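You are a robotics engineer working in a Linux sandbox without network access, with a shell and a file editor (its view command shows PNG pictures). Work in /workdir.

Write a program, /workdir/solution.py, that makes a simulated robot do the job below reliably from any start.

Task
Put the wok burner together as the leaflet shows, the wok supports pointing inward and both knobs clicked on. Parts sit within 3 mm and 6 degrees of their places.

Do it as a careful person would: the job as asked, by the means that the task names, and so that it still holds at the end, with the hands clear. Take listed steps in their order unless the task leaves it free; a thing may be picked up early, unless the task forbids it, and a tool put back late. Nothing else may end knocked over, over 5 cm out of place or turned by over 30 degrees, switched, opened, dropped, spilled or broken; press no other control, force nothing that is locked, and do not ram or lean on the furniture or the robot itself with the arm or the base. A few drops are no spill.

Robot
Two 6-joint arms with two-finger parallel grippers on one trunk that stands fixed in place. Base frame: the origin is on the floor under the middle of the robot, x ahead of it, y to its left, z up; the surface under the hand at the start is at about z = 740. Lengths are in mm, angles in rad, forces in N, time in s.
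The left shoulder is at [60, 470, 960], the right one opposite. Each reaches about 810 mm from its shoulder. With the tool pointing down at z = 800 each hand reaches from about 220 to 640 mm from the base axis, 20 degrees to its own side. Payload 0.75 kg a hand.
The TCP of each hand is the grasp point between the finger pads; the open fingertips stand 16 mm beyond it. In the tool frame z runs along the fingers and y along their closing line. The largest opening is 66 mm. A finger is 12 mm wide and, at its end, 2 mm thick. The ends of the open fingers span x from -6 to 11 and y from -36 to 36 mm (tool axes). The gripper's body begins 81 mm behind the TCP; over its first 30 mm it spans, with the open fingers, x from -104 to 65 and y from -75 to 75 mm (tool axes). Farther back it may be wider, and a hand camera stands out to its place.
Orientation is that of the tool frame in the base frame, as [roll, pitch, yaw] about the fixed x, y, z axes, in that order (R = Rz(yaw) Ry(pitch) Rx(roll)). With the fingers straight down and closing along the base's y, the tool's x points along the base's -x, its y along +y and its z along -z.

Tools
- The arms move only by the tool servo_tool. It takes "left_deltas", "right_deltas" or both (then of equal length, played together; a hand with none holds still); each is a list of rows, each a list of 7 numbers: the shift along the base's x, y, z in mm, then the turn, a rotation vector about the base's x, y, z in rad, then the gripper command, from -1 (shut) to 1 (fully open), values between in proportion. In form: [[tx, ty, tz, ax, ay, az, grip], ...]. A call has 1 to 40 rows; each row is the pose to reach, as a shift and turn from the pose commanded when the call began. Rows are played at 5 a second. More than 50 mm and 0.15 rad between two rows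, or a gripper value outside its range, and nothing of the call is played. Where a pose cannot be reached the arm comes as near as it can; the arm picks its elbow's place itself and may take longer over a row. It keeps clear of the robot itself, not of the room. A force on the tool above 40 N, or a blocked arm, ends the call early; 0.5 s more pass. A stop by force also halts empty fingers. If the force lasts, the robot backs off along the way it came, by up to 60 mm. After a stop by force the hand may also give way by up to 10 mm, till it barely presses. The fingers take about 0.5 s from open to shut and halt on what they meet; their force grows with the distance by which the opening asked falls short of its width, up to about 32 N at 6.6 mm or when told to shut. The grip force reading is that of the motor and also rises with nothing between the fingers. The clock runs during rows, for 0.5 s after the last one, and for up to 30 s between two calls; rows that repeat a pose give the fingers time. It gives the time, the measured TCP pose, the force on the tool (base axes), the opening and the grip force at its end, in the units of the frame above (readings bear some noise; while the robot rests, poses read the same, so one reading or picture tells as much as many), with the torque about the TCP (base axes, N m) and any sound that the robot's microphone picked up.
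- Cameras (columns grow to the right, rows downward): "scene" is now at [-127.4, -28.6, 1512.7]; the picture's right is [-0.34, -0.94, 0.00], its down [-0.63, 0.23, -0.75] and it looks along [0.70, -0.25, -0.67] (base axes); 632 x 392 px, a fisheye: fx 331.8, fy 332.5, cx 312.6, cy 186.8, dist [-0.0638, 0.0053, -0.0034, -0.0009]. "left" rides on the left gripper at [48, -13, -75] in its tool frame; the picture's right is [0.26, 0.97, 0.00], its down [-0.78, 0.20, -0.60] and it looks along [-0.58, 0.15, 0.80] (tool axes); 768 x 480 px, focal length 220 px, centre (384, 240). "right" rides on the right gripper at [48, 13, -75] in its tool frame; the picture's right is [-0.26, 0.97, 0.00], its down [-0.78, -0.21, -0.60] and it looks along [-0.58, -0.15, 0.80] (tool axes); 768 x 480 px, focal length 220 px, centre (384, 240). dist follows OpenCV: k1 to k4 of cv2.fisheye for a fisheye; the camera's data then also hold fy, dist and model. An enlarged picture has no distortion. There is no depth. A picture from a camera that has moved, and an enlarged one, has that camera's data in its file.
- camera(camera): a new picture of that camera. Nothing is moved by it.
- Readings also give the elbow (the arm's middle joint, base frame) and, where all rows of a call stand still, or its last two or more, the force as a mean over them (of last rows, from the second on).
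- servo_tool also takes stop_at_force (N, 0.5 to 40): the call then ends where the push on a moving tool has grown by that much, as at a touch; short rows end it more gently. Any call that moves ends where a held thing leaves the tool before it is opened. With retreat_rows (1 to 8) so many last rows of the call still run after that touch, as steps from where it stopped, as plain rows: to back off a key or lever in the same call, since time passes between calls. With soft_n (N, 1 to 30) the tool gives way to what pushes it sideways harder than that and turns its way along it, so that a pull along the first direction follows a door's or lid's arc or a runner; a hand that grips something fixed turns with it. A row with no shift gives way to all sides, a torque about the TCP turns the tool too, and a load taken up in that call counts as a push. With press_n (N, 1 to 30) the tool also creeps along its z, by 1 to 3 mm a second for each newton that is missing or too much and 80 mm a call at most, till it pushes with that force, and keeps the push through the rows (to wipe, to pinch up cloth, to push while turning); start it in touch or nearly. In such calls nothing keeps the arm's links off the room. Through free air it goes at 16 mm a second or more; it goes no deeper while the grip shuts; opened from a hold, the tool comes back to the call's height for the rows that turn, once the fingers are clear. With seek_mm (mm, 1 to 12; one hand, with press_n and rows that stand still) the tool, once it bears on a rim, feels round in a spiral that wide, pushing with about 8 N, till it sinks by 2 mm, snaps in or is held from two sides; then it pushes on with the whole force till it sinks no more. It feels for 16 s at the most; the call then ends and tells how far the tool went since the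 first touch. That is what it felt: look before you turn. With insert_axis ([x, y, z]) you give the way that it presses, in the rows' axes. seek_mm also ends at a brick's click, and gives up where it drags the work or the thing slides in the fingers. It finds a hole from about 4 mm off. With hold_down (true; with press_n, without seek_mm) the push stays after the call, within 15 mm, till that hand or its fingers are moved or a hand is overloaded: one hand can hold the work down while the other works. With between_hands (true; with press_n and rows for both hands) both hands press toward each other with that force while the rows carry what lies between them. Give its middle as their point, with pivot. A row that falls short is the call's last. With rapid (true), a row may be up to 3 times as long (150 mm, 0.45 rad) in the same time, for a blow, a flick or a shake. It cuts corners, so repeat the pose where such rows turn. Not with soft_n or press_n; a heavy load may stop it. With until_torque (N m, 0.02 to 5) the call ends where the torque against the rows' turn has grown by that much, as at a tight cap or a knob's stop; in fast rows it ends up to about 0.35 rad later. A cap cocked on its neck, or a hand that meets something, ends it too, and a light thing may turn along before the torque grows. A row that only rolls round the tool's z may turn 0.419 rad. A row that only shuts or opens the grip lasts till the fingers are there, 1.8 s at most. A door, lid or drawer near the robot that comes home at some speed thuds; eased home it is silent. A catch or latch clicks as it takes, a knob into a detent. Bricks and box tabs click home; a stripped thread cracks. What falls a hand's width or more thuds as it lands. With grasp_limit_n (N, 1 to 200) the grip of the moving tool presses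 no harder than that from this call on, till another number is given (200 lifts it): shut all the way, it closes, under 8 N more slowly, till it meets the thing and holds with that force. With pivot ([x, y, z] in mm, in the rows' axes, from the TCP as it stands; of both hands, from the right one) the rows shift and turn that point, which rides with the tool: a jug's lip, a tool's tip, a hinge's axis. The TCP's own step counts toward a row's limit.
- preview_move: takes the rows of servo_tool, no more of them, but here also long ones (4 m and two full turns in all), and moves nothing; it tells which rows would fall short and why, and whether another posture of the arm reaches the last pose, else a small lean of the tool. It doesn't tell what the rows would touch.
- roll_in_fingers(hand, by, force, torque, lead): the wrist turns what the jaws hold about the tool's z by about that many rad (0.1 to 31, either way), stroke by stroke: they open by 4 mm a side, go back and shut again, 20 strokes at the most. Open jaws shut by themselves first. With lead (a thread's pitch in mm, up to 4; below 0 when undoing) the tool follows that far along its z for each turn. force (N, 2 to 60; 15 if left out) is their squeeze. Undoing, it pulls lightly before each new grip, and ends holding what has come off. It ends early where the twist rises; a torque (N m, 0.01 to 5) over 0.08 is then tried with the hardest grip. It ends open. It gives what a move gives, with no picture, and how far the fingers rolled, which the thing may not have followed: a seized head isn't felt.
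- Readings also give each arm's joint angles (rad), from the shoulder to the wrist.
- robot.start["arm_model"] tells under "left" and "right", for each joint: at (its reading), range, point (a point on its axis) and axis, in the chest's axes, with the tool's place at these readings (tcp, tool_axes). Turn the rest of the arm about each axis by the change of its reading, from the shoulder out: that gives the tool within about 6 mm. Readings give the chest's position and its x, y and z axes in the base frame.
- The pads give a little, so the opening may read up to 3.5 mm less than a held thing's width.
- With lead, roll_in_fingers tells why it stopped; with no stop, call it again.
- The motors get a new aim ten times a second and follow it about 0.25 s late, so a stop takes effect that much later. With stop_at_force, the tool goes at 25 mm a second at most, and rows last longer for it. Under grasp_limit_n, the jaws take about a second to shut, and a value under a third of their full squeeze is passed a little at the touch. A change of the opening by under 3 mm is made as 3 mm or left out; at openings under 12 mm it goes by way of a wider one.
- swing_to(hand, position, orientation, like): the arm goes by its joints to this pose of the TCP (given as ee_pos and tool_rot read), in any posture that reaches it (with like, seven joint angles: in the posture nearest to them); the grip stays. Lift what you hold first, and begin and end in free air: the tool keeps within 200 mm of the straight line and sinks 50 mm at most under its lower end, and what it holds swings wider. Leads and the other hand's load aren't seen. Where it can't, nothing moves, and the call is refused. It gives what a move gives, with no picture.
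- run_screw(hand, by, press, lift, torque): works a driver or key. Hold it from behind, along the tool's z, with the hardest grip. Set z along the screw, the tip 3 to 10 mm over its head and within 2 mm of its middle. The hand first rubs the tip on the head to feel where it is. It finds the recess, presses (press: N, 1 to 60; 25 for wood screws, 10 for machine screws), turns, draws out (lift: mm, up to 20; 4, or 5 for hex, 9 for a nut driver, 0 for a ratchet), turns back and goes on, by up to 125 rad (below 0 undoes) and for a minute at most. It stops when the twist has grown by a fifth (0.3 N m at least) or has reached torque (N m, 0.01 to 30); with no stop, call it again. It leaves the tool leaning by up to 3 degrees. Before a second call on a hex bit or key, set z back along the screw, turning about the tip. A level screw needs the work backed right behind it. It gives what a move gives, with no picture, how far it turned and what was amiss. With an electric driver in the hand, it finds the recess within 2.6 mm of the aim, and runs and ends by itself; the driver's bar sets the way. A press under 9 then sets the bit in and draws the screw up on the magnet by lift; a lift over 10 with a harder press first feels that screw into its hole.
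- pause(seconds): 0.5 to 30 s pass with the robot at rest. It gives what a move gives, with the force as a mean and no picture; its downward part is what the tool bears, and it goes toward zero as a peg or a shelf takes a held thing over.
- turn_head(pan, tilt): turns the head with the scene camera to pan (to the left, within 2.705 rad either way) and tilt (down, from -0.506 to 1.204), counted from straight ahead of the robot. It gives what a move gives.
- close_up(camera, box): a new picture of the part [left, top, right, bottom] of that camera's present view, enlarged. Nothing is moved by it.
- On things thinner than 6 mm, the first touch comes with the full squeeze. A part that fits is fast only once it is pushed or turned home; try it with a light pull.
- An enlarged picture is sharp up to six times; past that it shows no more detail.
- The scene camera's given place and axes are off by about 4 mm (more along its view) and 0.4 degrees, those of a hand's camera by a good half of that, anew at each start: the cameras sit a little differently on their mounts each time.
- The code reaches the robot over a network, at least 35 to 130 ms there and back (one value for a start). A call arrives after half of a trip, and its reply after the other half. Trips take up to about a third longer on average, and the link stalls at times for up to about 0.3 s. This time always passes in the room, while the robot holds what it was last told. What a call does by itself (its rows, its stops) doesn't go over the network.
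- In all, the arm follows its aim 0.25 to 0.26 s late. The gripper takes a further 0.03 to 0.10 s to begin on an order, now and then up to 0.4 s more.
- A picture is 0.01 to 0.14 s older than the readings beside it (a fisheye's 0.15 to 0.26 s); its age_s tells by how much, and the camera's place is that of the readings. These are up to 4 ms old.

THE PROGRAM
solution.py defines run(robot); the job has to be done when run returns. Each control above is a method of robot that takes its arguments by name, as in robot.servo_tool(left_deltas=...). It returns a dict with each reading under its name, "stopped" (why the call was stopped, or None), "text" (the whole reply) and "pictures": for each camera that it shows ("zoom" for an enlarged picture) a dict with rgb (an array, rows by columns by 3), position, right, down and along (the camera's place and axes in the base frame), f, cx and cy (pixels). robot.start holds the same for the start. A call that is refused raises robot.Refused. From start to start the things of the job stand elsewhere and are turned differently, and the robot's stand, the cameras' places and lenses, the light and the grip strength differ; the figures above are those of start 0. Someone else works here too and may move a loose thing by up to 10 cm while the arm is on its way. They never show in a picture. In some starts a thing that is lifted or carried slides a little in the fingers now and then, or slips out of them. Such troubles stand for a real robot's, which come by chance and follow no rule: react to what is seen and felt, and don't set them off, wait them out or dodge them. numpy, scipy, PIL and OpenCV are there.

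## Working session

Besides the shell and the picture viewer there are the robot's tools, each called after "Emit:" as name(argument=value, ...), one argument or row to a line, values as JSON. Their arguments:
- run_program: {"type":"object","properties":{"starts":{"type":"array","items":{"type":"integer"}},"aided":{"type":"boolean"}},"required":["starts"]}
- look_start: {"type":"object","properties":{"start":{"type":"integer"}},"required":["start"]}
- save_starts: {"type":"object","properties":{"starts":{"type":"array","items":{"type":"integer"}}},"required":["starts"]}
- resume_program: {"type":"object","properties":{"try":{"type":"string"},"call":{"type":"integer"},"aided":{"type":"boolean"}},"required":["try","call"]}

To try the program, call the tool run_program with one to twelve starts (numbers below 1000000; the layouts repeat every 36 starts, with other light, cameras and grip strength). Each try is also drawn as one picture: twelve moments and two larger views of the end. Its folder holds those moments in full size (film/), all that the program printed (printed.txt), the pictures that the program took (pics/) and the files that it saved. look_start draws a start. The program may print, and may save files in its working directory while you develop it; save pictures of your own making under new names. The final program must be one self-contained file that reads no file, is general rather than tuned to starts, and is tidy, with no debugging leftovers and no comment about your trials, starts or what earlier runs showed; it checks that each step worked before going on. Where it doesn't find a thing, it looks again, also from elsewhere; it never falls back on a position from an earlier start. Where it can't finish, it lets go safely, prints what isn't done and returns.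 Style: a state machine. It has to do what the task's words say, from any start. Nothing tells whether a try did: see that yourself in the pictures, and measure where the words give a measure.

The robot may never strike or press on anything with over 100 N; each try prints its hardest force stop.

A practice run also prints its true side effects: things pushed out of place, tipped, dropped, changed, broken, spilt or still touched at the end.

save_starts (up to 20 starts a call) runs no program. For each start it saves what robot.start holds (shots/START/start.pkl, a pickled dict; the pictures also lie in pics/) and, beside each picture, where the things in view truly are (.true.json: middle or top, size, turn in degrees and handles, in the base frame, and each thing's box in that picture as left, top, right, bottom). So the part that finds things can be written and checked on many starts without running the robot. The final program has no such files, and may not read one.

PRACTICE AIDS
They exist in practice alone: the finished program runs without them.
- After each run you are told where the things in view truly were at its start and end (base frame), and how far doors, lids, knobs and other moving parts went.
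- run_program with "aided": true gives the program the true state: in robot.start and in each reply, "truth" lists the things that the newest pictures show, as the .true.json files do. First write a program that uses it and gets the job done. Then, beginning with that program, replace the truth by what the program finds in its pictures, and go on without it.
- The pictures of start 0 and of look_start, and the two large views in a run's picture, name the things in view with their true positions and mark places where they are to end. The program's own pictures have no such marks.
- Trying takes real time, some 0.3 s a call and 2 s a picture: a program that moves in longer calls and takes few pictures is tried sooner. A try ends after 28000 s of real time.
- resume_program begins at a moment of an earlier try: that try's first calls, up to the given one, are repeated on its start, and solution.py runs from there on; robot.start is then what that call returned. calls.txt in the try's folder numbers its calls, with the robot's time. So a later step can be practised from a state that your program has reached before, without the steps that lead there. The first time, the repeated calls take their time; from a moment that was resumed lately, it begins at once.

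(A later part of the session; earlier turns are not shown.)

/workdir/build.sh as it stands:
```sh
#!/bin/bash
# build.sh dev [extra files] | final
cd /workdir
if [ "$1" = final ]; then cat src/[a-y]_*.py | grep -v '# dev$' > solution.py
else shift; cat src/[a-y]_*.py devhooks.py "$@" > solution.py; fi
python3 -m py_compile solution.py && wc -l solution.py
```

```bash
cd /workdir && cat src/i_task.py
```

```text
# ---------------------------------------------------------------- the job

EASY = 4.5                                  # a plan that costs less needs no second grip
PATIENCE = 12                               # so many setbacks in a row, and the job is given up
FIXED = spread(0.05, 0.05, 0.02, 0.02)
FINGERTIP = np.array([4.0, 0.0, 16.0])


def seats_of(kind, frame, head=None):
    """Where the parts of a kind belong, in order of their numbers."""
    if head is None:
        head = frame @ upright(0, 0, RAIL_TOP + 3, math.pi / 2)
    if kind is LARGE_CAP:
        return [head @ pose(UP * PIN_FOOT)]
    if kind is SMALL_CAP:
        return [head @ upright(0, 0, PIN_FOOT, k * math.pi / 3) @ pose((PIN_CIRCLE, 0, 0)) for k in range(6)]
    if kind is SUPPORT:
        return [frame @ upright(0, 0, PEG_FOOT, k * math.pi / 2) @ upright(POST, POST, 0, math.pi / 4) for k in range(4)]
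    if kind in KNOBS:
        return [frame @ pose((STEM_X, STEM_Y if kind is RED_KNOB else -STEM_Y, KNOB_FOOT))]
    return [head if kind is HEAD else frame @ pose(UP * RAIL_TOP)]


def misfit(kind, seat, T):
    """How a part at T misses its seat: aside (mm), above (mm), by tilt and by turn (rad)."""
    D = inv(seat) @ T
    turn = wrap(yaw_of(D), 2 * math.pi / kind.turns) if kind.turns else 0.0
    return norm(D[:2, 3]), D[2, 3], angle_between(D[:3, 2], UP), abs(turn)


def aligned(kind, seat, T):
    """The seat, turned as nearly like T as the part's symmetry allows."""
    yaw = yaw_of(inv(seat) @ T)
    return seat @ upright(0, 0, 0, yaw - (wrap(yaw, 2 * math.pi / kind.turns) if kind.turns else 0.0))


def turned_from(kind, A, B):
    """By what angle a part at B is turned from one at A, as far as its symmetry lets that be seen."""
    return max(misfit(kind, A, B)[2:])


class Builder:
    """The state machine: each state is a method that returns the next one."""

    def __init__(self, robot):
        self.robot = robot
        self.arms = [Arm(robot, side) for side in SIDES]
        self.cameras = {arm: HandCamera(arm) for arm in self.arms}
        self.scene = Scene(robot)
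        self.plan = None
        self.grasp = None                 # the tool's pose in the frame of the part that it holds
        self.misses = 0                   # how often the part in hand has failed to go on
        self.setbacks = 0                 # since a part last went on
        self.reviews = 0

    # ------------------------------------------------------------ shorthands

    @property
    def arm(self):
        return self.plan.arm

    @property
    def camera(self):
        return self.cameras[self.plan.arm]

    @property
    def part(self):
        return self.plan.part

    @property
    def kind(self):
        return self.plan.part.kind

    @property
    def held(self):
        """Where the part is that is being put on."""
        return self.part.pose if self.grasp is None else self.arm.tool @ inv(self.grasp)

    @property
    def seat(self):
        """The pose at which that part is to end."""
        return aligned(self.kind, self.seats(self.kind)[self.plan.seat], self.held)

    @property
    def height(self):
        """How far it is above that."""
        return misfit(self.kind, self.seat, self.held)[1]

    def seats(self, kind):
        heads = self.scene.seated(HEAD) if kind in CAPS else []
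        return seats_of(kind, self.scene.frame.pose, *(head.pose for head in heads))

    def free_seats(self, kind):
        taken = {part.seat for part in self.scene.seated(kind)}
        return {number: seat for number, seat in enumerate(self.seats(kind)) if number not in taken}

    def relief(self, without=None):
        return Relief([thing for thing in self.scene.things if thing is not without])

    def screens(self, thing, *without):
        """What may hide part of a thing."""
        return [other.body for other in (self.scene.frame, *self.scene.parts) if other not in (thing, *without)
                and norm(other.middle - thing.middle) < other.kind.radius + thing.kind.radius + 60]

    def seating_plans(self, kind, parts):
        """The best direct plan for the seat that is hardest to reach and, if that is hard, plans with a second grip."""
        seats, reliefs = self.free_seats(kind), {part: self.relief(part) for part in parts}
        direct = sorted((plan for part in parts for plan in direct_plans(self.arms, part, seats, reliefs[part])),
                        key=lambda plan: -plan.cost)
        bests = {plan.seat: plan for plan in direct}.values()
        easy = [plan for plan in bests if plan.cost < EASY]
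        if easy:
            return [max(easy, key=lambda plan: plan.cost)]
        relays = [relay_plan(self.arms, part, seats, self.scene.frame, reliefs[part]) for part in parts]
        return [*bests, *(dataclasses.replace(plan, cost=plan.cost + 2 + self.setbacks) for plan in relays)]

    # ------------------------------------------------------------ motions

    def travel(self, arm, goal):
        for other in self.arms:
            if other is not arm:
                self.park(other)
        points = gripper_points(max(arm.opening, arm.gap))
        if self.grasp is None:
            up, across = route(arm, goal, self.relief(), points)
            arm.follow(up + across, 36.0)
            return
        points = np.vstack([points, apply(inv(self.grasp), self.kind.shape.edges[::4, :3])])
        for leg in route(arm, goal, self.relief(self.part), points):      # a load may keep the arm from rising
            arm.follow(leg, 26.0)

    def park(self, arm):
        if not arm.parked:
            up, across = route(arm, arm.home, self.relief(), gripper_points(arm.gap))
            arm.follow(up + across)
            arm.swing_home()

    def way_out(self, tool):
        """The direction from a grip back along the surface that is gripped."""
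        return unit(UP - tool[:3, 1] * tool[2, 1]) if self.kind.slant else UP

    def let_go(self):
        arm, self.grasp = self.arm, None
        arm.bear(0.0)
        with contextlib.suppress(Blocked):
            arm.ease()
        arm.fingers(max(openings(self.kind)[1], arm.gap + 7))
        arm.glide(shifted(arm.tool, self.way_out(arm.tool) * HOVER))

    # ------------------------------------------------------------ checks

    def pinches(self):
        """Whether the fingers are about as far apart as the part is wide."""
        return max(self.kind.width - 7, 0.7) < self.arm.gap < self.kind.width + 4

    def check_hold(self, view):
        """Measures anew how the part lies in the fingers; false if it is no longer there."""
        screens = [thing.body for thing in self.scene.things if thing.seat is not None or thing is self.scene.frame]
        grasp, quality = self.camera.measure(view, self.kind, self.grasp, screens)
        change = self.grasp @ inv(grasp)  # dev
        trace("  hold", quality, "gap", self.arm.gap, change[:3, 3], np.degrees(rotvec(change)))  # dev
        if quality > 0.4:
            self.grasp = grasp
        show("hold", view, [(self.kind.shape, self.held)] + ([t.body for t in self.scene.seated(HEAD)] if self.kind in CAPS else [self.scene.frame.body]), [self.camera.fingers] + screens)  # dev
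        return self.pinches()

    def look_at_assembly(self, view, span=0.0):
        """Brings the arm's errors, and the head's pose if caps go on, up to date."""
        camera, frame = self.camera, self.scene.frame
        held, quality = [(self.kind.shape, self.held)], 0.0
        if self.kind is RING:             # it hides most of the frame
            crown = Thing(LARGE_CAP, self.seats(LARGE_CAP)[0])
            quality = camera.locate(view, crown, spread(0.7, 0.4, 0.3, 1), held, span, riders=self.scene.seated(SMALL_CAP))
            trace("  crown", quality, (crown.pose - self.seats(LARGE_CAP)[0])[:3, 3])  # dev
        quality = max(quality, camera.locate(view, frame, FIXED, self.screens(frame, self.part) + held, span))
        if self.kind in CAPS:
            head = self.scene.seated(HEAD)[0]
            yaws = np.arange(-28, 29, 4) * DEG if span else (0,)
            trace("  frame", quality)  # dev
            quality = camera.locate(view, head, spread(0.4, 0.2, 0.4, 4), self.screens(head, self.part, frame) + held,
                                    min(span, 3), yaws)
            for cap in self.scene.seated(LARGE_CAP) + self.scene.seated(SMALL_CAP):
                cap.pose = self.seats(cap.kind)[cap.seat]
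            trace("  head", (inv(frame.pose) @ head.pose)[:3, 3], np.degrees(rotvec(inv(frame.pose) @ head.pose)))  # dev
        trace("  assembly", quality, self.arm.errors * 1e3, self.arm.offset)  # dev
        return quality

    def sight(self):
        """Looks at the held part and its seat in one picture; false if the part is gone."""
        kind = self.kind
        view = self.camera.take(np.vstack([Thing(kind, self.held).bounds(8), Thing(kind, self.seat).bounds(20)]))
        if not self.look_at_assembly(view):
            self.look_at_assembly(self.camera.take(), 12)
        return self.check_hold(view)

    # ------------------------------------------------------------ states: finding things

    def begin(self):
        for arm in self.arms:
            arm.swing_home()
        for pan, tilt in ((-0.1, 0.88), (0.25, 0.8), (-0.45, 0.8)):
            self.robot.turn_head(pan=pan, tilt=tilt)
            if self.scene.find_frame():
                self.scene.survey()
                return self.calibrate
        return self.finish

    def calibrate(self):
        """Each hand looks at the frame from two sides, to learn how its readings err."""
        frame = self.scene.frame
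        for arm, camera in self.cameras.items():
            away = frame.middle - arm.chain.shoulder
            heading, far = math.atan2(away[1], away[0]), norm(away[:2])
            arm.doubt, arm.opening = np.diag(MISREADING ** 2), 66.0
            for swerve in (-0.4, 0.4):
                place = arm.chain.shoulder + spin(heading, 2)[:, 0] * min(far - 90, 590)
                self.travel(arm, pose((*place[:2], TABLE + 190), tool_turn(heading + swerve, 15 * DEG)))
                if swerve < 0:
                    camera.adjust(frame.middle)
                view = camera.take()
                camera.locate(view, frame, FIXED, self.screens(frame), 48, np.arange(-9, 10, 3) * DEG)
                quality = camera.locate(view, frame, FIXED, self.screens(frame))
                trace("calibrate", arm.side, quality, arm.errors * 1e3, arm.offset, (camera.mount - camera.given)[:3, 3])  # dev
                show("calibrate", view, [frame.body], [camera.fingers])  # dev
        return self.look_around

    def survey(self):
        for arm in self.arms:
            self.park(arm)
        self.scene.survey()
        return self.calibrate if 4 <= self.setbacks < 6 else self.look_around

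    def look_around(self):
        """Looks with the hands' cameras for the parts that the scene camera has not shown."""
        for (x, y), arm in itertools.product(((300, 300), (540, 380), (480, 100), (200, 80)), self.arms):
            if not any(self.scene.missing(kind) for kind in STEPS):
                break
            place = np.array([x, math.copysign(y, arm.chain.shoulder[1]), TABLE + 230])
            heading = 0.6 * math.atan2(place[1] - arm.chain.shoulder[1], x - arm.chain.shoulder[0])
            self.travel(arm, pose(place, tool_turn(heading, -5 * DEG)))
            camera = self.cameras[arm]
            view = camera.take()
            camera.locate(view, self.scene.frame, FIXED, self.screens(self.scene.frame), 12)
            self.scene.take_stock(view, [camera.fingers])
            trace("look around", arm.side, place, [k.name for k in STEPS if self.scene.missing(k)])  # dev
            show("around", view, [thing.body for thing in self.scene.parts + [self.scene.frame]], [camera.fingers])  # dev
        return self.choose

    def take_stock(self):
        """With the hands out of the way, makes sure that nothing has been moved."""
        for arm in self.arms:
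            self.park(arm)
        return self.choose if self.scene.unchanged() else self.survey

    def choose(self):
        """Plans the next step of the leaflet."""
        kind = next((kind for kind in STEPS if self.free_seats(kind)), None)
        if kind is None:
            return self.review
        if self.setbacks > PATIENCE:
            return self.finish
        loose = self.scene.loose(kind)
        fallen = [part for part in loose if not part.stands]
        plans = [righting_plan(self.arms, part, self.scene.frame, self.relief(part)) for part in fallen[:1]]
        if not any(np.isfinite(plan.cost) for plan in plans):
            plans = self.seating_plans(kind, [part for part in loose if part.stands])
        plan = min(plans, key=lambda plan: plan.cost, default=None)
        if plan is None or not np.isfinite(plan.cost):
            trace("NO PLAN", kind.name)  # dev
            self.setbacks += 3
            return self.survey
        self.plan = plan
        trace("==", kind.name, plan.arm.side, plan.part.pose[:2, 3], "seat", plan.seat, "spot", None if plan.spot is None else plan.spot[:2, 3], "lean", math.degrees(angle_between(-plan.grasp[:3, 2], UP)), "cost", plan.cost)  # dev
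        return self.approach

    # ------------------------------------------------------------ states: fetching a part

    def approach(self):
        """Brings the hand over the part, and makes sure that the part lies as it was believed to."""
        arm, camera, part, kind = self.arm, self.camera, self.part, self.kind
        goal = part.pose @ self.plan.grasp
        arm.opening = openings(kind)[0]
        self.travel(arm, shifted(goal, self.way_out(goal) * HOVER))
        view, believed = camera.take(part.bounds(28)), part.pose
        looseness = spread(3.5, 0.2, 0.1, 5) if part.stands else spread(4, 1, 3, 10)
        if kind.tumbles and kind.heights(believed)[0] < TABLE + 5:
            screens, covariance = [camera.fingers, *self.screens(part)], spread(5, 3, 1.5, 5)
            same = settle(view, kind, scan(view, kind.shape, [believed], 20, 2.5)[0], screens, covariance)
            other = recognise(view, kind, part.middle, 20, kind.rests, screens, covariance)
            trace("recognise", same.quality, other.quality, other.thing.pose[2, :3], turned_from(kind, believed, other.thing.pose) / DEG)  # dev
            if other.quality > max(0.55, same.quality + 0.04) and turned_from(kind, believed, other.thing.pose) > 12 * DEG:
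                show("other", view, [other.thing.body], [camera.fingers])  # dev
                part.pose = other.thing.pose
                self.setbacks += 0.5
                return self.choose
        quality = camera.locate(view, part, looseness, self.screens(part), 20, (-0.12, 0, 0.12) if kind.turns else (0,),
                                0.4 if kind.shape.faint else 0.5)
        trace("look", quality, (part.pose - believed)[:3, 3], (arm.tool - part.pose @ self.plan.grasp)[:3, 3], arm.errors * 1e3, arm.offset)  # dev
< truncated lines 301-349 >
...       return self.carry if self.plan.seat is not None else self.set_down

    def give_back(self):
        """The arm cannot lift the part from here."""
        trace("GIVE BACK")  # dev
        self.arm.shunned.append(self.arm.joints)
        self.arm.nudge(shifted(self.part.pose, -UP * 2) @ self.grasp, 4.0)
        self.let_go()
        self.setbacks += 1
        return self.choose

    def drop_out(self):
        """The fingers do not hold the part."""
        trace("DROP OUT gap", self.arm.gap)  # dev
        if self.plan.seat is not None and self.grasp is not None and misfit(self.kind, self.seat, self.held)[0] < 8:
            return self.release           # it may have dropped into place
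        self.let_go()
        return self.lose_part

    def lose_part(self):
        """The part is not where it was believed to be."""
        trace("LOST")  # dev
        if self.setbacks >= 1:
            self.arm.shunned.append(self.arm.solve(self.part.pose @ self.plan.grasp))
        self.scene.parts.remove(self.part)
        self.scene.fallen.add(self.kind)
        self.setbacks += 1
        return self.survey

    def put_aside(self):
        """Finds a place on the table for a part that will not go on as it is held."""
        kind, relief = self.kind, self.relief(self.part)
        spots = some_of(free_spots(self.scene.frame, relief, kind.radius + 20, kind.wall + 40), 80)
        meant = self.plan.grasp if self.part.stands else self.grasp
        cost, spot = unloading_spot(self.arm, kind, self.grasp, meant, spots, relief)
        trace("PUT ASIDE", cost, spot[:3, 3], spot[2, :3])  # dev
        if np.isinf(cost):
            return self.bring_back
        self.plan.seat, self.plan.spot, self.plan.landing = None, spot, upright(*spot[:2, 3], TABLE, yaw_of(spot))
        self.setbacks += 2
        return self.set_down

    def bring_back(self):
        """Takes the part back to where it came from."""
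        self.travel(self.arm, shifted(self.part.pose @ self.plan.grasp, UP * 30))
        self.arm.glide(shifted(self.arm.tool, -UP * (self.kind.heights(self.held)[0] - TABLE)), 6.0)
        self.let_go()
        self.setbacks += 2
        return self.take_stock

    def set_down(self):
        arm, kind, spot = self.arm, self.kind, self.plan.spot
        if not kind.turns and self.plan.landing is None:
            turned, cost = easiest_turn(arm, kind, spot, self.grasp, self.relief(self.part), 72)
            spot = turned if np.isfinite(cost) else spot
        self.travel(arm, shifted(spot, UP * 25) @ self.grasp)
        if not self.check_hold(self.camera.take(Thing(kind, self.held).bounds(10))):
            return self.drop_out
        arm.glide(shifted(spot, UP * 8) @ self.grasp, 8.0)
        arm.nudge(shifted(spot, UP * -3) @ self.grasp)
        trace("set down", (inv(spot) @ self.held)[:3, 3])  # dev
        self.part.pose = spot if self.plan.landing is None else self.plan.landing
        self.setbacks += 0.5
        self.let_go()
        return self.take_stock

    # ------------------------------------------------------------ states: putting it on

    def carry(self):
        arm, kind = self.arm, self.kind
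        seat, relief = self.seats(kind)[self.plan.seat], self.relief(self.part)
        target, cost = easiest_turn(arm, kind, seat, self.grasp, relief, kind.turns or 72)
        if not np.isfinite(cost) and not self.has_slipped():
            target, cost = easiest_turn(arm, kind, seat, self.plan.grasp, relief, kind.turns or 72)
        trace("carry cost", cost)  # dev
        if not np.isfinite(cost):
            return self.put_aside
        self.travel(arm, shifted(target, UP * (kind.entry + 18)) @ self.grasp)
        view = self.camera.take()
        self.look_at_assembly(view, 12)
        show("wide", view, [self.scene.frame.body], [self.camera.fingers, (kind.shape, self.held)] + self.screens(self.scene.frame, self.part))  # dev
        return self.line_up

    def has_slipped(self):
        """Whether the part lies in the fingers much unlike it was meant to."""
        meant = self.plan.grasp
        return norm(apply(self.grasp, PINCH) - apply(meant, PINCH)) > 6 or angle_between(self.grasp[2, :3], meant[2, :3]) > 8 * DEG

    def line_up(self):
        """Brings the part right over its seat, by eye."""
        arm, kind = self.arm, self.kind
        for _ in range(6):
            if not self.sight():
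                return self.drop_out
            aside, height, tilt, turn = misfit(kind, self.seat, self.held)
            trace("line up", (inv(self.seat) @ self.held)[:3, 3], "tilt", tilt / DEG, "turn", turn / DEG)  # dev
            if self.has_slipped() and np.isinf(toil(arm, (self.seat @ self.grasp)[None], self.relief(self.part), arm.gap + 5)[0]):
                return self.put_aside
            if aside < 1.7 and height < kind.entry + 7 and max(tilt, turn) < 2 * DEG:
                break
            arm.nudge(self.seat @ pose(UP * (kind.entry + 4)) @ self.grasp, 3.0, height > kind.entry + 1)
        if aside > 4 or height > kind.entry + 11:
            raise Blocked("not lined up")
        return self.enter if kind in SNUG else self.lower

    def aim_at(self, height):
        """Moves the part to a height over its seat; the more often it has missed, the farther round that."""
        spiral = 0.55 * math.sqrt(max(self.misses - 1, 0)) * spin(2.4 * self.misses, 2)[:, 0]
        self.arm.nudge(self.seat @ pose(spiral + UP * height) @ self.grasp)
        trace("lower", height, (inv(self.seat) @ self.held)[:3, 3])  # dev

    def enter(self):
        """Sets a snug part on its peg and bears straight down, a little more each time, till it slips on."""
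        self.aim_at(self.kind.entry - 3)
        for _ in range(5):
            if self.height < self.kind.entry - 5.5:
                return self.lower
            self.arm.push(-UP * 1.5, self.held[:3, 3], 3)
        return self.lower if self.height < self.kind.entry - 5 else self.check_depth

    def lower(self):
        """Lowers the part in short steps, so that it bears only lightly on whatever stops it."""
        entry, floor = self.kind.entry, 2.0 if self.kind in KNOBS else -3.0
        height, stalls = min(self.height, entry), 0
        while height > floor + 4.5 and stalls < 2:
            self.aim_at(max(height - (7 if height > entry - 10 else 12), floor))
            height, stalls = min(self.height, height), 0 if self.height < height - 2.5 else stalls + 1
        return self.check_depth

    def check_depth(self):
        """Looks whether the part has gone on; if not, lifts it to try again."""
        arm, kind = self.arm, self.kind
        if not self.sight():
            return self.drop_out
        aside, height, tilt, _ = misfit(kind, self.seat, self.held)
        trace("lowered", (inv(self.seat) @ self.held)[:3, 3], "tilt", tilt / DEG)  # dev
        if height < kind.entry - 6.5 and aside < 2.5:
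            return {SMALL_CAP: self.true_up, RING: self.centre, SUPPORT: self.centre}.get(kind, self.release)
        self.misses += 1
        arm.glide(shifted(arm.tool, UP * (kind.entry + 6 - height)), 4.0)
        if self.misses < 6:
            return self.line_up
        arm.shunned.append(arm.joints)
        return self.put_aside

    def true_up(self):
        """The head turns easily on its spigot. The cap in hand serves as a handle to turn it back."""
        place = min(seats_of(SMALL_CAP, self.scene.frame.pose), key=lambda seat: norm(seat[:3, 3] - self.seat[:3, 3]))
        along = unit(np.cross(UP, place[:3, 3] - self.scene.frame.pose[:3, 3]))
        for excess in (0.4, 1.4, 2.4, 3.4):
            off = along @ (place[:3, 3] - self.seat[:3, 3])
            if abs(off) < 1.5:
                break
            self.arm.nudge(shifted(self.seat, along * (off + math.copysign(excess, off))) @ self.grasp)
            self.sight()
            trace("true up", off, along @ (place[:3, 3] - self.seat[:3, 3]))  # dev
        return self.release

    def centre(self):
        """Moves a part that has play on its seat to the middle of that play."""
        for _ in range(4):
            aside, _, _, turn = misfit(self.kind, self.seat, self.held)
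            if aside < (1.1 if self.kind is RING else 2.0) and turn < 1.2 * DEG:
                break
            self.arm.nudge(self.seat @ self.grasp)
            if not self.sight():
                return self.drop_out
            trace("centre", (inv(self.seat) @ self.held)[:3, 3], yaw_of(inv(self.seat) @ self.held) / DEG)  # dev
        return self.release

    def release(self):
        self.part.pose = self.seat
        self.plan.grasp = self.grasp
        self.let_go()
        return self.inspect

    def revisit(self):
        """Brings the hand that gets there most easily over the part that has just been put on."""
        kind, part, relief = self.kind, self.part, self.relief(self.part)
        plans = [Plan(*cheapest(kind, taking_costs(arm, kind, part.pose, relief)), arm, part, self.plan.seat) for arm in self.arms]
        self.plan = min(plans, key=lambda plan: plan.cost)
        self.arm.opening = openings(kind)[0]
        self.travel(self.arm, shifted(part.pose @ self.plan.grasp, UP * HOVER))
        self.look_at_assembly(self.camera.take(), 12)
        return self.inspect

    def inspect(self):
        """Makes sure that the part sits as it should."""
        part, camera = self.part, self.camera
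        self.look_at_assembly(camera.take())
        view = camera.take(part.bounds(12))
        self.look_at_assembly(view)
        part.pose, screens = self.seat, [camera.fingers, *self.screens(part)]
        log_fit("placed", view, [part.body], screens, pivot=part.middle)  # dev
        match = fit(view, [part.body], part.middle, spread(1, 2, 1.5, 4), (4, 2.5, 1.2, 0.8), screens)
        if match.quality < 0.4:
            starts = [pose(UP * z) for z in np.arange(0, part.kind.entry + 4, 4)]
            match = search(view, [part.body], part.middle, spread(2, 2, 4, 4), starts, screens)
        part.pose = match.motion @ part.pose
        aside, height, tilt, turn = misfit(part.kind, self.seat, part.pose)
        trace("placed", match.quality, (inv(self.seat) @ part.pose)[:3, 3], np.degrees(rotvec(inv(self.seat) @ part.pose)))  # dev
        show("placed", view, [part.body], screens)  # dev
        if match.quality < 0.3:
            return self.lose_part
        if aside < 2.7 and height < 5 and tilt < 4 * DEG and turn < (3 if self.setbacks < 6 else 5) * DEG:
            return self.press if part.kind in KNOBS and not self.snapped else self.tick_off
        trace("NOT SEATED")  # dev
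        self.setbacks += 2
        return self.approach if self.setbacks <= PATIENCE else self.finish

    def press(self):
        """Pushes a knob home with the shut fingers, harder and harder till it snaps."""
        arm, top = self.arm, apply(self.seat, UP * self.kind.height)
        arm.fingers(0)
        for _ in range(2):
            arm.nudge(shifted(arm.tool, top + UP * 5 - apply(arm.tool, FINGERTIP)), 4.0, free=True)
            arm.nudge(shifted(arm.tool, top + UP * 5 - apply(arm.tool, FINGERTIP)), free=True)
            arm.nudge(shifted(arm.tool, top - apply(arm.tool, FINGERTIP)))
            touching = arm.command
            for _ in range(10):
                if self.snapped or norm(arm.force) > 33:
                    break
                arm.push(-UP * (4 if norm(arm.force) < 25 else 2.5), top)
                trace("push", apply(arm.tool, FINGERTIP) - top, arm.force)  # dev
            arm.play([touching])
            arm.glide(shifted(arm.tool, UP * 35))
            if self.snapped:
                return self.tick_off
            self.look_at_assembly(self.camera.take())
        arm.shunned.append(arm.joints)
        self.setbacks += 3
        return self.revisit if self.setbacks <= PATIENCE else self.finish

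    @property
    def snapped(self):
        return any(sound in arm.heard for arm in self.arms for sound in ("snap", "click"))

    def tick_off(self):
        self.part.seat = self.plan.seat
        self.setbacks = 0
        return self.take_stock

    def review(self):
        """Looks at the finished burner. A support that has been brushed and turned is gone back to."""
        supports, self.reviews = self.scene.seated(SUPPORT), self.reviews + 1
        for part, angle in zip(supports, self.scene.twists(supports)):
            turn = misfit(SUPPORT, self.seats(SUPPORT)[part.seat], part.pose @ upright(0, 0, 0, angle))[3]
            if turn > 3.3 * DEG and self.reviews < 6:
                self.plan = dataclasses.replace(self.plan, part=part, seat=part.seat)
                part.seat = None
                return self.revisit
        return self.finish

    # ------------------------------------------------------------ states: trouble and the end

    def back_off(self):
        """After a move that was cut short: up and away, and then on with what was being done."""
        self.setbacks += 1
        if self.setbacks > PATIENCE + 7:
            return None
        for arm in self.arms:
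            if arm.parked:
                arm.swing_home()          # a stop resets the commanded poses of both arms
        holding = self.grasp is not None and self.pinches()
        if holding and self.setbacks > PATIENCE + 2:
            return self.abandon
        if holding and norm((self.held - self.part.pose)[:2, 3]) < 20:
            return self.give_back
        for arm in self.arms:
            if not arm.parked:
                arm.retreat()
        if holding:
            return self.carry if self.plan.seat is not None and self.setbacks < 5 else self.put_aside
        if self.grasp is not None:
            return self.drop_out
        if self.plan and self.part in self.scene.loose() and self.kind.heights(self.part.pose)[0] > TABLE + 10:
            return self.revisit if self.setbacks <= PATIENCE else self.finish
        return self.survey if self.scene.frame else self.finish

    def abandon(self):
        """Sets the part down on whatever is under it."""
        drop = self.relief(self.part).headroom(apply(self.held, self.kind.shape.edges[:, :3]))[0]
        with contextlib.suppress(Blocked):
            self.arm.glide(shifted(self.arm.tool, -UP * drop), 8.0)
        self.let_go()
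        return self.finish

    def finish(self):
        for arm in self.arms:
            self.park(arm)
        return None

    def report(self):
        for kind in STEPS:
            missing = kind.count - len(self.scene.seated(kind))
            if missing:
                print(f"not done: {missing} x {kind.name}")


def run(robot):
    builder = Builder(robot)
    state = builder.begin
    while state:
        try:
            state = state()
        except (Blocked, robot.Refused) as why:
            trace("BLOCKED", state.__name__, str(why))  # dev
            state = builder.back_off
    builder.report()
    flush_logs()  # dev
```

```bash
cd /workdir && sed -n 296,352p src/i_task.py; ./build.sh dev
```

```text
                self.setbacks += 0.5
                return self.choose
        quality = camera.locate(view, part, looseness, self.screens(part), 20, (-0.12, 0, 0.12) if kind.turns else (0,),
                                0.4 if kind.shape.faint else 0.5)
        trace("look", quality, (part.pose - believed)[:3, 3], (arm.tool - part.pose @ self.plan.grasp)[:3, 3], arm.errors * 1e3, arm.offset)  # dev
        show("look", view, [part.body], [camera.fingers])  # dev
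        return self.descend if quality else self.lose_part

    def descend(self):
        """Comes down to just above the part, looks again, and goes on till the fingers are round it."""
        arm, camera, part = self.arm, self.camera, self.part
        goal = part.pose @ self.plan.grasp
        way_out = self.way_out(goal)
        arm.glide(shifted(goal, way_out * min(part.kind.heights(part.pose)[1] + 22 - goal[2, 3], HOVER)))
        view = camera.take(part.bounds(8))
        before = part.pose  # dev
        quality = camera.locate(view, part, spread(0.3, 0.2, 0.1, 0.5) if part.stands else spread(0.5, 0.5, 1, 2), self.screens(part))
        trace("look", quality, (part.pose - before)[:3, 3], (arm.tool - part.pose @ self.plan.grasp)[:3, 3], arm.errors * 1e3, arm.offset)  # dev
        show("look", view, [part.body], [camera.fingers])  # dev
        if not quality:
            arm.glide(shifted(arm.tool, UP * 20))
            return self.lose_part
        goal = part.pose @ self.plan.grasp
        arm.glide(shifted(goal, way_out * 2))
        for _ in range(3):
            if norm(apply(arm.tool, PINCH) - apply(goal, PINCH)) < (1.8 if part.stands else 1.2):
                break
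            arm.nudge(goal, free=True)
        trace("at grasp", (inv(goal) @ arm.tool)[:3, 3])  # dev
        if norm(apply(arm.tool, PINCH) - apply(goal, PINCH)) > 6:
            raise Blocked("not round the part")
        return self.grip

    def grip(self):
        arm, part, kind = self.arm, self.part, self.kind
        self.grasp = self.plan.grasp
        arm.fingers(0)
        if not self.pinches():
            return self.drop_out
        self.grasp = inv(part.pose) @ arm.tool
        self.grasp = self.grasp @ pose((0, apply(inv(self.grasp), apply(self.plan.grasp, PINCH))[1], 0))
        if self.plan.seat is not None and max(misfit(kind, self.seat, self.held)[:2]) < 3.5:
            return self.centre
        arm.bear(kind.weight, apply(inv(self.grasp), UP * kind.height / 2))
        self.misses = 0
        for hand in self.arms:
            hand.heard = ""
        arm.glide(shifted(arm.tool, UP * 18), 6.0)
        if self.held[2, 3] < part.pose[2, 3] + 5:
            return self.give_back
        arm.glide(shifted(arm.tool, UP * 14))
        if not self.check_hold(self.camera.take(Thing(kind, self.held).bounds(10))):
            return self.drop_out
        return self.carry if self.plan.seat is not None else self.set_down

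    def give_back(self):
        """The arm cannot lift the part from here."""
2199 solution.py
```

```bash
cd /workdir && cat src/e_arm.py src/f_eyes.py
```

```text
# ---------------------------------------------------------------- the arms

SIDES = ("left", "right")

# How far a joint trails its command (rad): by its own weight, by friction, and by friction under that weight.
SAG = np.array([0, 19.5, 7.0, 0, 0, 0]) * 1e-3
FRICTION = np.array([3.0, 8.0, 6.5, 2.5, 4.5, 3.0]) * 1e-3
DRAG = np.array([0, 10.0, 1.5, 0, 0, 0]) * 1e-3
STIFFNESS = np.array([40, 120, 250, 15, 37, 8]) * 1e3            # N mm per rad
UNSTRAINED = np.array([1, 0.3, 0.5, 1, 1, 1])                    # the share of the friction that may stay wound up
LEEWAY = np.array([150, 35, 100, 150, 120, 150]) * 1e-3          # rad to keep from the joints' limits

# How wrong the six joints (rad) and the place of the arm's foot (mm) may be read, and how that drifts at rest and on the move.
MISREADING = np.array([0.015, 0.009, 0.009, 0.042, 0.032, 0.042, 8, 8, 3])
CREEP = np.repeat([0.0005, 0.001, 0.35], 3)
DRIFT = np.repeat([0.002, 0.003, 0.7], 3)


def spin(angle, axis):
    """Rotation matrices about x, y or z (axis 0, 1 or 2) for an array of angles."""
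    i, j = (axis + 1) % 3, (axis + 2) % 3
    R = np.zeros(np.shape(angle) + (3, 3))
    R[..., axis, axis] = 1
    R[..., i, i] = R[..., j, j] = np.cos(angle)
    R[..., j, i] = np.sin(angle)
    R[..., i, j] = -R[..., j, i]
    return R


def tool_turn(heading, lean, slant=0.0):
    """Fingers down, leaning toward the heading; the camera looks that way from behind them."""
    return spin(heading, 2) @ spin(slant, 0) @ spin(math.pi - np.asarray(lean), 1)


class Chain:
    """An arm's geometry. Joints: waist, shoulder, elbow, forearm roll, wrist bend, tool roll."""

    def __init__(self, start, side):
        model = start["arm_model"][side]
        points = np.array(model["point"]) + start["chest position"]
        upper = points[3] - points[1]
        self.shoulder = points[1]
        self.upper, self.fore = norm(upper), norm(points[5] - points[3])
        self.hand = norm(np.array(model["tcp"]) + start["chest position"] - points[5])
        self.crook = angle_between(upper, UP) - model["at"][1]
        self.limits = np.array(model["range"])[[0, 1, 3, 4, 5, 6]]

    def _links(self, q):
        q = np.moveaxis(q, -1, 0)
        waist = spin(q[0], 2)
        elbow = self.shoulder + (waist @ spin(q[1] + self.crook, 1))[..., 2] * self.upper
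        fore = waist @ spin(q[1] + q[2], 1)
        wrist = elbow + fore[..., 2] * self.fore
        rolled = fore @ spin(q[3], 2)
        R = rolled @ spin(q[4], 1) @ spin(q[5], 2)
        axes = UP, waist[..., 1], waist[..., 1], fore[..., 2], rolled[..., 1], R[..., 2]
        return pose(wrist + R[..., 2] * self.hand, R), axes, (self.shoulder, self.shoulder, elbow, wrist, wrist, wrist)

    def forward(self, q):
        return self._links(q)[0]

    def jacobian(self, q, point):
        """The shift of a point that rides with the tool, and its turn, for each joint."""
        axes, pivots = map(np.array, self._links(q)[1:])
        return np.vstack([np.cross(axes, point - pivots).T, axes.T])

    def load(self, q):
        """The share of the arm's own weight that bears on each joint."""
        _, shoulder, elbow, roll, bend, _ = np.moveaxis(q, -1, 0)
        fore = np.sin(shoulder + elbow) * (1 + 0.25 * np.cos(bend)) + 0.25 * np.cos(shoulder + elbow) * np.sin(bend) * np.cos(roll)
        return np.multiply.outer(np.sin(shoulder + self.crook), [0, 1, 0, 0, 0, 0]) + np.multiply.outer(fore, [0, 0.6, 1, 0, 0, 0])

    def inverse(self, T):
        """Joints for one pose or many, and the millimetres of reach that are left."""
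        R = T[..., :3, :3]
        x, y, z = np.moveaxis(T[..., :3, 3] - R[..., 2] * self.hand - self.shoulder, -1, 0)
        wanted = np.sqrt(x * x + y * y + z * z)
        far = np.clip(wanted, 40, self.upper + self.fore - 2)
        rise = np.arctan2(np.hypot(x, y), z)
        upper = rise - np.arccos((far ** 2 + self.upper ** 2 - self.fore ** 2) / (2 * far * self.upper))
        fore = rise + np.arccos((far ** 2 + self.fore ** 2 - self.upper ** 2) / (2 * far * self.fore))
        waist, shoulder = np.arctan2(y, x), upper - self.crook
        W = np.swapaxes(spin(waist, 2) @ spin(fore, 1), -1, -2) @ R
        q = [waist, shoulder, fore - shoulder, np.arctan2(W[..., 1, 2], W[..., 0, 2]),
             np.arccos(np.clip(W[..., 2, 2], -1, 1)), np.arctan2(W[..., 2, 1], -W[..., 2, 0])]
        return np.stack(q, -1), self.upper + self.fore - wanted


class Blocked(Exception):
    """A move ended early, or far from its aim."""


class Arm:
    """Moves one arm by its joints, leading each by its lag, and keeps track of how its readings err."""

    def __init__(self, robot, side):
        self.robot, self.side = robot, side
        self.chain = Chain(robot.start, side)
        self.heard = ""
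        self.note(robot.start)
        self.command = self.joints
        self.opening = 66.0                           # as commanded
        self.way = np.zeros(6)                        # the sense in which each joint moved last
        self.burden = 0.0, np.zeros(3)                # the weight that it bears, and where (tool axes)
        self.trim = np.zeros(6)                       # lag beyond the usual, with this burden
        self.errors = np.zeros(6)                     # true minus read joint angles
        self.offset = np.zeros(3)                     # the same for the place of its foot
        self.doubt = np.diag(MISREADING ** 2)         # the covariance of both
        self.shunned = []                             # postures in which it was blocked
        self.home = pose((260, self.chain.shoulder[1] * 1.02, 1040), tool_turn(0, 10 * DEG))
        self.parked = False

    def note(self, reply):
        turn = Rotation.from_euler("xyz", reply[self.side + "_tool_rot"]).as_matrix()
        self.read = pose(reply[self.side + "_ee_pos"], turn)
        self.gap = reply[self.side + "_finger_gap"]
        self.force = np.array(reply[self.side + "_force"])
        self.flipped = reply[self.side + "_joint angles"][5] < 0
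        self.heard += reply["text"]

    @property
    def joints(self):
        return self.chain.inverse(self.read)[0]

    @property
    def tool(self):
        """Where the tool is believed to be."""
        return self.tool_at(self.joints)

    def tool_at(self, q):
        return shifted(self.chain.forward(q + self.errors), self.offset)

    def solve(self, T):
        return self.chain.inverse(shifted(T, -self.offset))[0] - self.errors

    def jacobian(self, point):
        """The shift of a point that rides with the tool, and its turn, for each joint and each shift of the foot."""
        return np.c_[self.chain.jacobian(self.joints + self.errors, point - self.offset), np.eye(6)[:, :3]]

    def strain(self, T):
        """A cost that grows near the end of the reach, a joint's limit or a straight wrist."""
        q, spare = self.chain.inverse(shifted(T, -self.offset))
        q -= self.errors
        room = (np.minimum(q - self.chain.limits[:, 0], self.chain.limits[:, 1] - q) / LEEWAY).min(-1)
        bend = q[..., 4]
        cost = (3 * ramp(spare, 45, 10) ** 2 + 3 * ramp(bend, 0.65, 0.25) ** 2 + 3 * ramp(room, 3.3, 1) ** 2
                + 0.25 * q[..., 3] ** 2 + 0.12 * q[..., 5] ** 2)
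        for posture in self.shunned:
            cost = cost + 5 * (np.abs(q - posture).max(-1) < 0.2)
        return np.where((spare > 5) & (bend > 0.25) & (room > 1) & (np.abs(q[..., 3]) < 1.9), cost, np.inf)

    def overload(self, T, weight):
        """A cost that grows as the shoulder nears the most that it can lift."""
        reach = np.linalg.norm(T[..., :2, 3] - self.chain.shoulder[:2], axis=-1)
        load = self.chain.load(self.chain.inverse(T)[0])[..., 1] + weight * reach / 3000
        return 12 * np.maximum((load - 1.72) / 0.18, 0) ** 3

    def bear(self, weight, point=np.zeros(3)):
        self.burden, self.trim = (weight, point), np.zeros(6)

    def lag(self, q, way):
        load, (weight, point) = self.chain.load(q), self.burden
        droop = self.chain.jacobian(q, apply(self.chain.forward(q), point))[2] * weight / STIFFNESS
        return way * (FRICTION + DRAG * np.abs(load)) - SAG * load + droop + self.trim

    def heed(self, reply):
        """Takes in the reply to a move."""
        self.note(reply)
        trace_reply(self, reply)  # dev
        if "commanded pose is now the measured one" in reply["text"]:
            self.command, self.way = self.joints, np.zeros(6)
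        if reply["stopped"] or "out of reach" in reply["text"]:
            raise Blocked(reply["stopped"] or "out of reach")

    def swing(self, T):
        """Swings through free air to a pose as read, after which the commanded pose is known."""
        angles = Rotation.from_matrix(T[:3, :3]).as_euler("xyz")
        q = self.chain.inverse(T)[0]
        reply = self.robot.swing_to(hand=self.side, position=T[:3, 3].tolist(), orientation=angles.tolist(),
                                    like=np.insert(q, 2, 0).tolist())
        self.command, self.way = q, np.zeros(6)
        self.heed(reply)

    def swing_home(self):
        self.swing(self.home)
        self.parked = True

    def retreat(self):
        """Rises clear of whatever has stopped it. Short of its aim it knows its command only roughly, till it swings."""
        self.shunned.append(self.joints)
        self.trim, self.doubt = np.zeros(6), self.doubt + np.diag((MISREADING / 3) ** 2)
        if self.flipped:
            return self.swing(self.home)
        with contextlib.suppress(Blocked):
            self.glide(shifted(self.tool, UP * 60), 8.0)
        try:
            self.swing(self.chain.forward(self.joints - [0, 0.06, 0, 0, 0, 0]))
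        except self.robot.Refused:
            self.swing(self.home)

    def rows_between(self, a, b):
        """Joint positions after a, up to b, no farther apart than two rows may be."""
        A, B = self.chain.forward(a), self.chain.forward(b)
        if norm(B[:3, 3] - A[:3, 3]) < 48 and norm(rotvec(B @ inv(A))) < 0.145:
            return [b]
        return self.rows_between(a, (a + b) / 2) + self.rows_between((a + b) / 2, b)

    def play(self, commands):
        """Plays joint commands, one a row."""
        grip = float(np.clip(self.opening / 33 - 1, -1, 1))
        path = [q for a, b in zip([self.command, *commands], commands) for q in self.rows_between(a, b)]
        self.parked = False
        while path:
            origin, rows = self.chain.forward(self.command), []
            while path and len(rows) < 40 and (not rows or norm(rows[-1][3:6]) < 2.4):
                self.command = path.pop(0)
                T = self.chain.forward(self.command)
                rows.append([*(T[:3, 3] - origin[:3, 3]).tolist(), *rotvec(T @ inv(origin)).tolist(), grip])
            self.heed(self.robot.servo_tool(**{self.side + "_deltas": rows}))

    def track(self, aims):
        """Leads the joints through the aims, and tells by how much they fell short of the last."""
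        start = reached = self.joints
        command, commands = self.command, []
        for aim in aims:
            moving = np.abs(aim - reached) > 0.0005
            self.way = np.where(moving, np.sign(aim - reached), self.way)
            reached = np.where(moving, aim, reached)
            command = np.where(reached != start, reached + self.lag(reached, self.way), command)
            commands.append(command)
        self.play(commands)
        log_move(self, start, reached, len(aims))  # dev
        return reached - self.joints

    def follow(self, corners, speed=40.0):
        """Goes through the given joint positions at about speed millimetres a row, easing off and in."""
        corners = [self.joints, *corners]
        dense = [corners[0]]
        for a, b in zip(corners, corners[1:]):
            count = int(np.abs(b - a).max() / 0.03) + 1
            dense += [a + (b - a) * (k + 1) / count for k in range(count)]
        poses = self.chain.forward(np.array(dense))
        steps = [max(norm(B[:3, 3] - A[:3, 3]), 330 * norm(rotvec(B @ inv(A))), 130 * np.abs(b - a).max())
                 for A, B, a, b in zip(poses, poses[1:], dense, dense[1:])]
        length = np.cumsum([0, *steps])
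        for count in itertools.count(1):
            paces = np.minimum(1, 0.3 * np.minimum(np.arange(count, 0, -1), np.arange(1, count + 1)))
            if paces.sum() * speed >= length[-1]:
                break
        marks = np.cumsum(paces) / paces.sum() * length[-1]
        self.track(np.array([np.interp(marks, length, column) for column in np.array(dense).T]).T)
        if norm(self.read[:3, 3] - poses[-1][:3, 3]) > 20 or self.flipped:
            raise Blocked("fell short")

    def line(self, start, end):
        """Joint positions along a straight move of the tool. Where the wrist would straighten, it stays as it is."""
        turn, shift = rotvec(end @ inv(start)), end[:3, 3] - start[:3, 3]
        count = int(max(norm(shift) / 8, norm(turn) / 0.04)) + 1
        path, stiff = [self.solve(start)], False
        for share in (np.arange(count) + 1) / count:
            q = self.solve(twist(start[:3, 3], shift * share, turn * share) @ start)
            stiff = stiff or q[4] < min(0.2, path[-1][4])
            path.append(np.clip(np.r_[q[:3], path[-1][3:]] if stiff else q, *(self.chain.limits + [0.02, -0.02]).T))
        return path

    def glide(self, goal, speed=10.0):
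        self.follow(self.line(self.tool, goal), speed)

    def nudge(self, goal, pace=2.0, free=False):
        """A short, slow move. One through free air also shows how much the joints lag."""
        start, aim = self.joints, self.solve(goal)
        count = int(norm(goal[:3, 3] - self.tool[:3, 3]) / pace) + 1
        short = self.track([start + (aim - start) * (k + 1) / count for k in range(count)])
        if free:
            self.trim = np.clip(self.trim + 0.3 * np.clip(short, -0.012, 0.012), -0.008, 0.008)

    def push(self, force, point, rows=4):
        """Adds a force (N, base axes) at a point to what the tool exerts."""
        step = self.jacobian(point)[:3, :6].T @ force / STIFFNESS
        self.play([self.command + step * (k + 1) / rows for k in range(rows)])

    def ease(self):
        """Takes any push off the tool, without moving it."""
        q = self.joints
        self.play([np.clip(self.command, q + self.lag(q, -UNSTRAINED), q + self.lag(q, UNSTRAINED))])

    def fingers(self, opening, rows=3):
        self.opening = opening
        self.play([self.command] * rows)


# ---------------------------------------------------------------- the cameras

TABLE = 740.0


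def table_colour(view, middle, half):
    """The colour of the bare table round a place, from a view with untouched colours."""
    marks = np.linspace(-half, half, 40)
    pixels = view.project([[(middle[0] + x, middle[1] + y, TABLE) for x in marks] for y in marks])
    colours = view.sample(pixels)[lookup(view.clear, pixels) > 0.9]
    light = colours.sum(1)
    low, high = np.percentile(light, (50, 85))
    return colours[(light >= low) & (light <= high)].mean(0)


def enlargement(lens, points):
    """The box of a camera's picture that takes in the points."""
    pixels = np.clip(lens.project(points), 0, lens.size - 1)
    low, high = pixels.min(0), pixels.max(0)
    shape = lens.size if lens.dist is None else np.full(2, lens.size.min())
    half = shape / 2 * np.clip(((high - low) / shape).max(), 0.17, 0.99)
    middle = np.clip((low + high) / 2, half, lens.size - half)
    return np.r_[middle - half, middle + half].tolist()


class HandCamera:
    """Takes a hand's pictures, and learns from what they show where the hand really is."""

    def __init__(self, arm):
        self.arm = arm
        self.lens = View(arm.robot.start["pictures"][arm.side], (1, 1, 1))
        self.given = self.mount = inv(arm.read) @ self.lens.pose
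        self.white = np.ones(3)
        self.brightest = arm.robot.start["pictures"][arm.side]["rgb"]
        self.last_joints = arm.joints

    @property
    def fingers(self):
        return finger_shape(self.arm.gap, 1.0), self.arm.tool

    def take(self, points=None):
        """A new picture, enlarged to take in the points if there are any."""
        arm = self.arm
        if points is None:
            picture = arm.robot.camera(camera=arm.side)["pictures"][arm.side]
        else:
            self.lens.pose = arm.tool @ self.mount
            picture = arm.robot.close_up(camera=arm.side, box=enlargement(self.lens, points))["pictures"]["zoom"]
        view = View(picture, self.white)
        view.meta = {k: picture[k] for k in ("position", "f", "cx", "cy")}, self.white  # dev
        arm.read = view.pose @ inv(self.given)
        view.pose = arm.tool @ self.mount
        view.screen([self.fingers])
        view.image /= np.clip(np.percentile(view.image[::6, ::6].mean(2), 85), 0.45, 1.1)
        travel = min(norm(arm.joints - self.last_joints), 1.0)
        arm.doubt = arm.doubt + np.diag((CREEP + DRIFT * travel) ** 2)
        self.last_joints = arm.joints
        return view

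    def adjust(self, place):
        """Takes the table's colour from round a place, and the camera's true mount from the open fingers."""
        picture = self.arm.robot.camera(camera=self.arm.side)["pictures"][self.arm.side]
        view = View(picture, (1, 1, 1))
        view.screen([self.fingers])
        self.white = table_colour(view, place, 150)
        self.brightest = np.maximum(self.brightest, picture["rgb"])       # of all that is dark, only the fingers stay
        view = View({**picture, "rgb": self.brightest}, self.white)
        view.pose, axes = self.given, np.kron(np.eye(2), self.given[:3, :3])
        starts = [pose(axes[:3, :3] @ shift) for shift in itertools.product((-3, 0, 3), (-3, 0, 3), (-5, 0, 5))]
        match = search(view, [(finger_shape(self.arm.gap), np.eye(4))], view.eye, axes @ spread(2, 3.5, 0.2, 0.2) @ axes.T, starts)
        trace("mount", match.quality)  # dev
        if match.quality > 0.5:
            self.mount = inv(match.motion) @ self.given

    def locate(self, view, thing, looseness, screens=(), span=0.0, yaws=(0.0,), least=0.4, riders=()):
        """Fits the thing, with any that ride on it, and shares the difference between its pose and the arm's errors."""
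        arm, pivot, shape = self.arm, thing.middle, thing.kind.shape
        bodies, screens = [thing.body, *(rider.body for rider in riders)], [self.fingers, *screens]
        J = arm.jacobian(pivot)
        covariance = J @ arm.doubt @ J.T + looseness
        starts, step = [np.eye(4)], max(2.5, span / 12)
        if span:
            found = scan(view, shape, [twist(thing.middle, 0, UP * yaw) @ thing.pose for yaw in yaws], span, step)[0]
            starts.append(found @ inv(thing.pose))
        log_fit("locate", view, bodies, screens, pivot=pivot, covariance=covariance, motion=starts[-1], step=step)  # dev
        match = max((fit(view, bodies, pivot, covariance, (2 * step, step, 1.2, 0.8), screens, start)
                     for start in starts), key=lambda match: match.quality)
        glimpse = thing.kind is FRAME and match.count < 80          # a single rail would fit in many places
        if match.quality < 0.5 and not glimpse:
            doubt = arm.doubt + np.diag((MISREADING / 3) ** 2)
            wider = J @ doubt @ J.T + looseness
            starts = starts[1:] + [pose(view.pose[:3, :2] @ aside) for aside in itertools.product((-9, -4.5, 0, 4.5, 9), repeat=2)]
            other = search(view, bodies, pivot, wider, starts, screens)
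            trace("  searched", match.quality, other.quality)  # dev
            if other.quality > match.quality + 0.15:
                match, covariance, arm.doubt = other, wider, doubt
        if match.quality < least:
            return 0.0
        weights = np.linalg.solve(covariance, np.r_[apply(match.motion, pivot) - pivot, rotvec(match.motion)])
        moved = twist(pivot, *np.split(looseness @ weights, 2))
        tool = moved @ inv(match.motion) @ arm.tool
        arm.offset = arm.offset - (arm.doubt @ J.T @ weights)[6:]
        arm.errors = arm.errors + arm.solve(tool) - arm.joints
        blend = covariance + np.linalg.inv(match.information + 1e-6 * np.eye(6))
        arm.doubt = arm.doubt - arm.doubt @ J.T @ np.linalg.solve(blend, J @ arm.doubt)
        view.pose = arm.tool @ self.mount
        thing.pose = moved @ thing.pose
        return match.quality

    def measure(self, view, kind, grasp, screens=()):
        """How a held part lies in the fingers: the tool's pose in the part's frame, and how well that fits.

        If it is not where it was, it may have slid down, swung about the line between the pads, or sagged."""
        tool = self.arm.tool
        part, pivot = tool @ inv(grasp), apply(tool, PINCH)
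        bodies, screens = [(kind.shape, part)], [self.fingers, *screens]
        log_fit("hold", view, bodies, screens, pivot=pivot, tool=tool)  # dev
        best = fit(view, bodies, pivot, spread(0.8, 0.8, 1.2, 1.2), (2, 1.2, 0.8), screens)
        if best.quality < 0.55:
            starts = [twist(pivot, -UP * slide, tool[:3, 1] * swing * DEG)
                      for slide in (0, 4, 8, -3) for swing in (0, -7, 7, -14, 14, -22, 22)]
            if kind.wall:
                starts += [twist(pivot, 0, tool[:3, :3] @ turn * DEG) for turn in itertools.product((-8, -4, 4, 8), (-6, 0, 6), (0,))]
            other = search(view, bodies, pivot, spread(1.5, 2, 3, 3), starts, screens)
            best = other if other.quality > best.quality + 0.15 else best
        return inv(best.motion @ part) @ tool, best.quality
```

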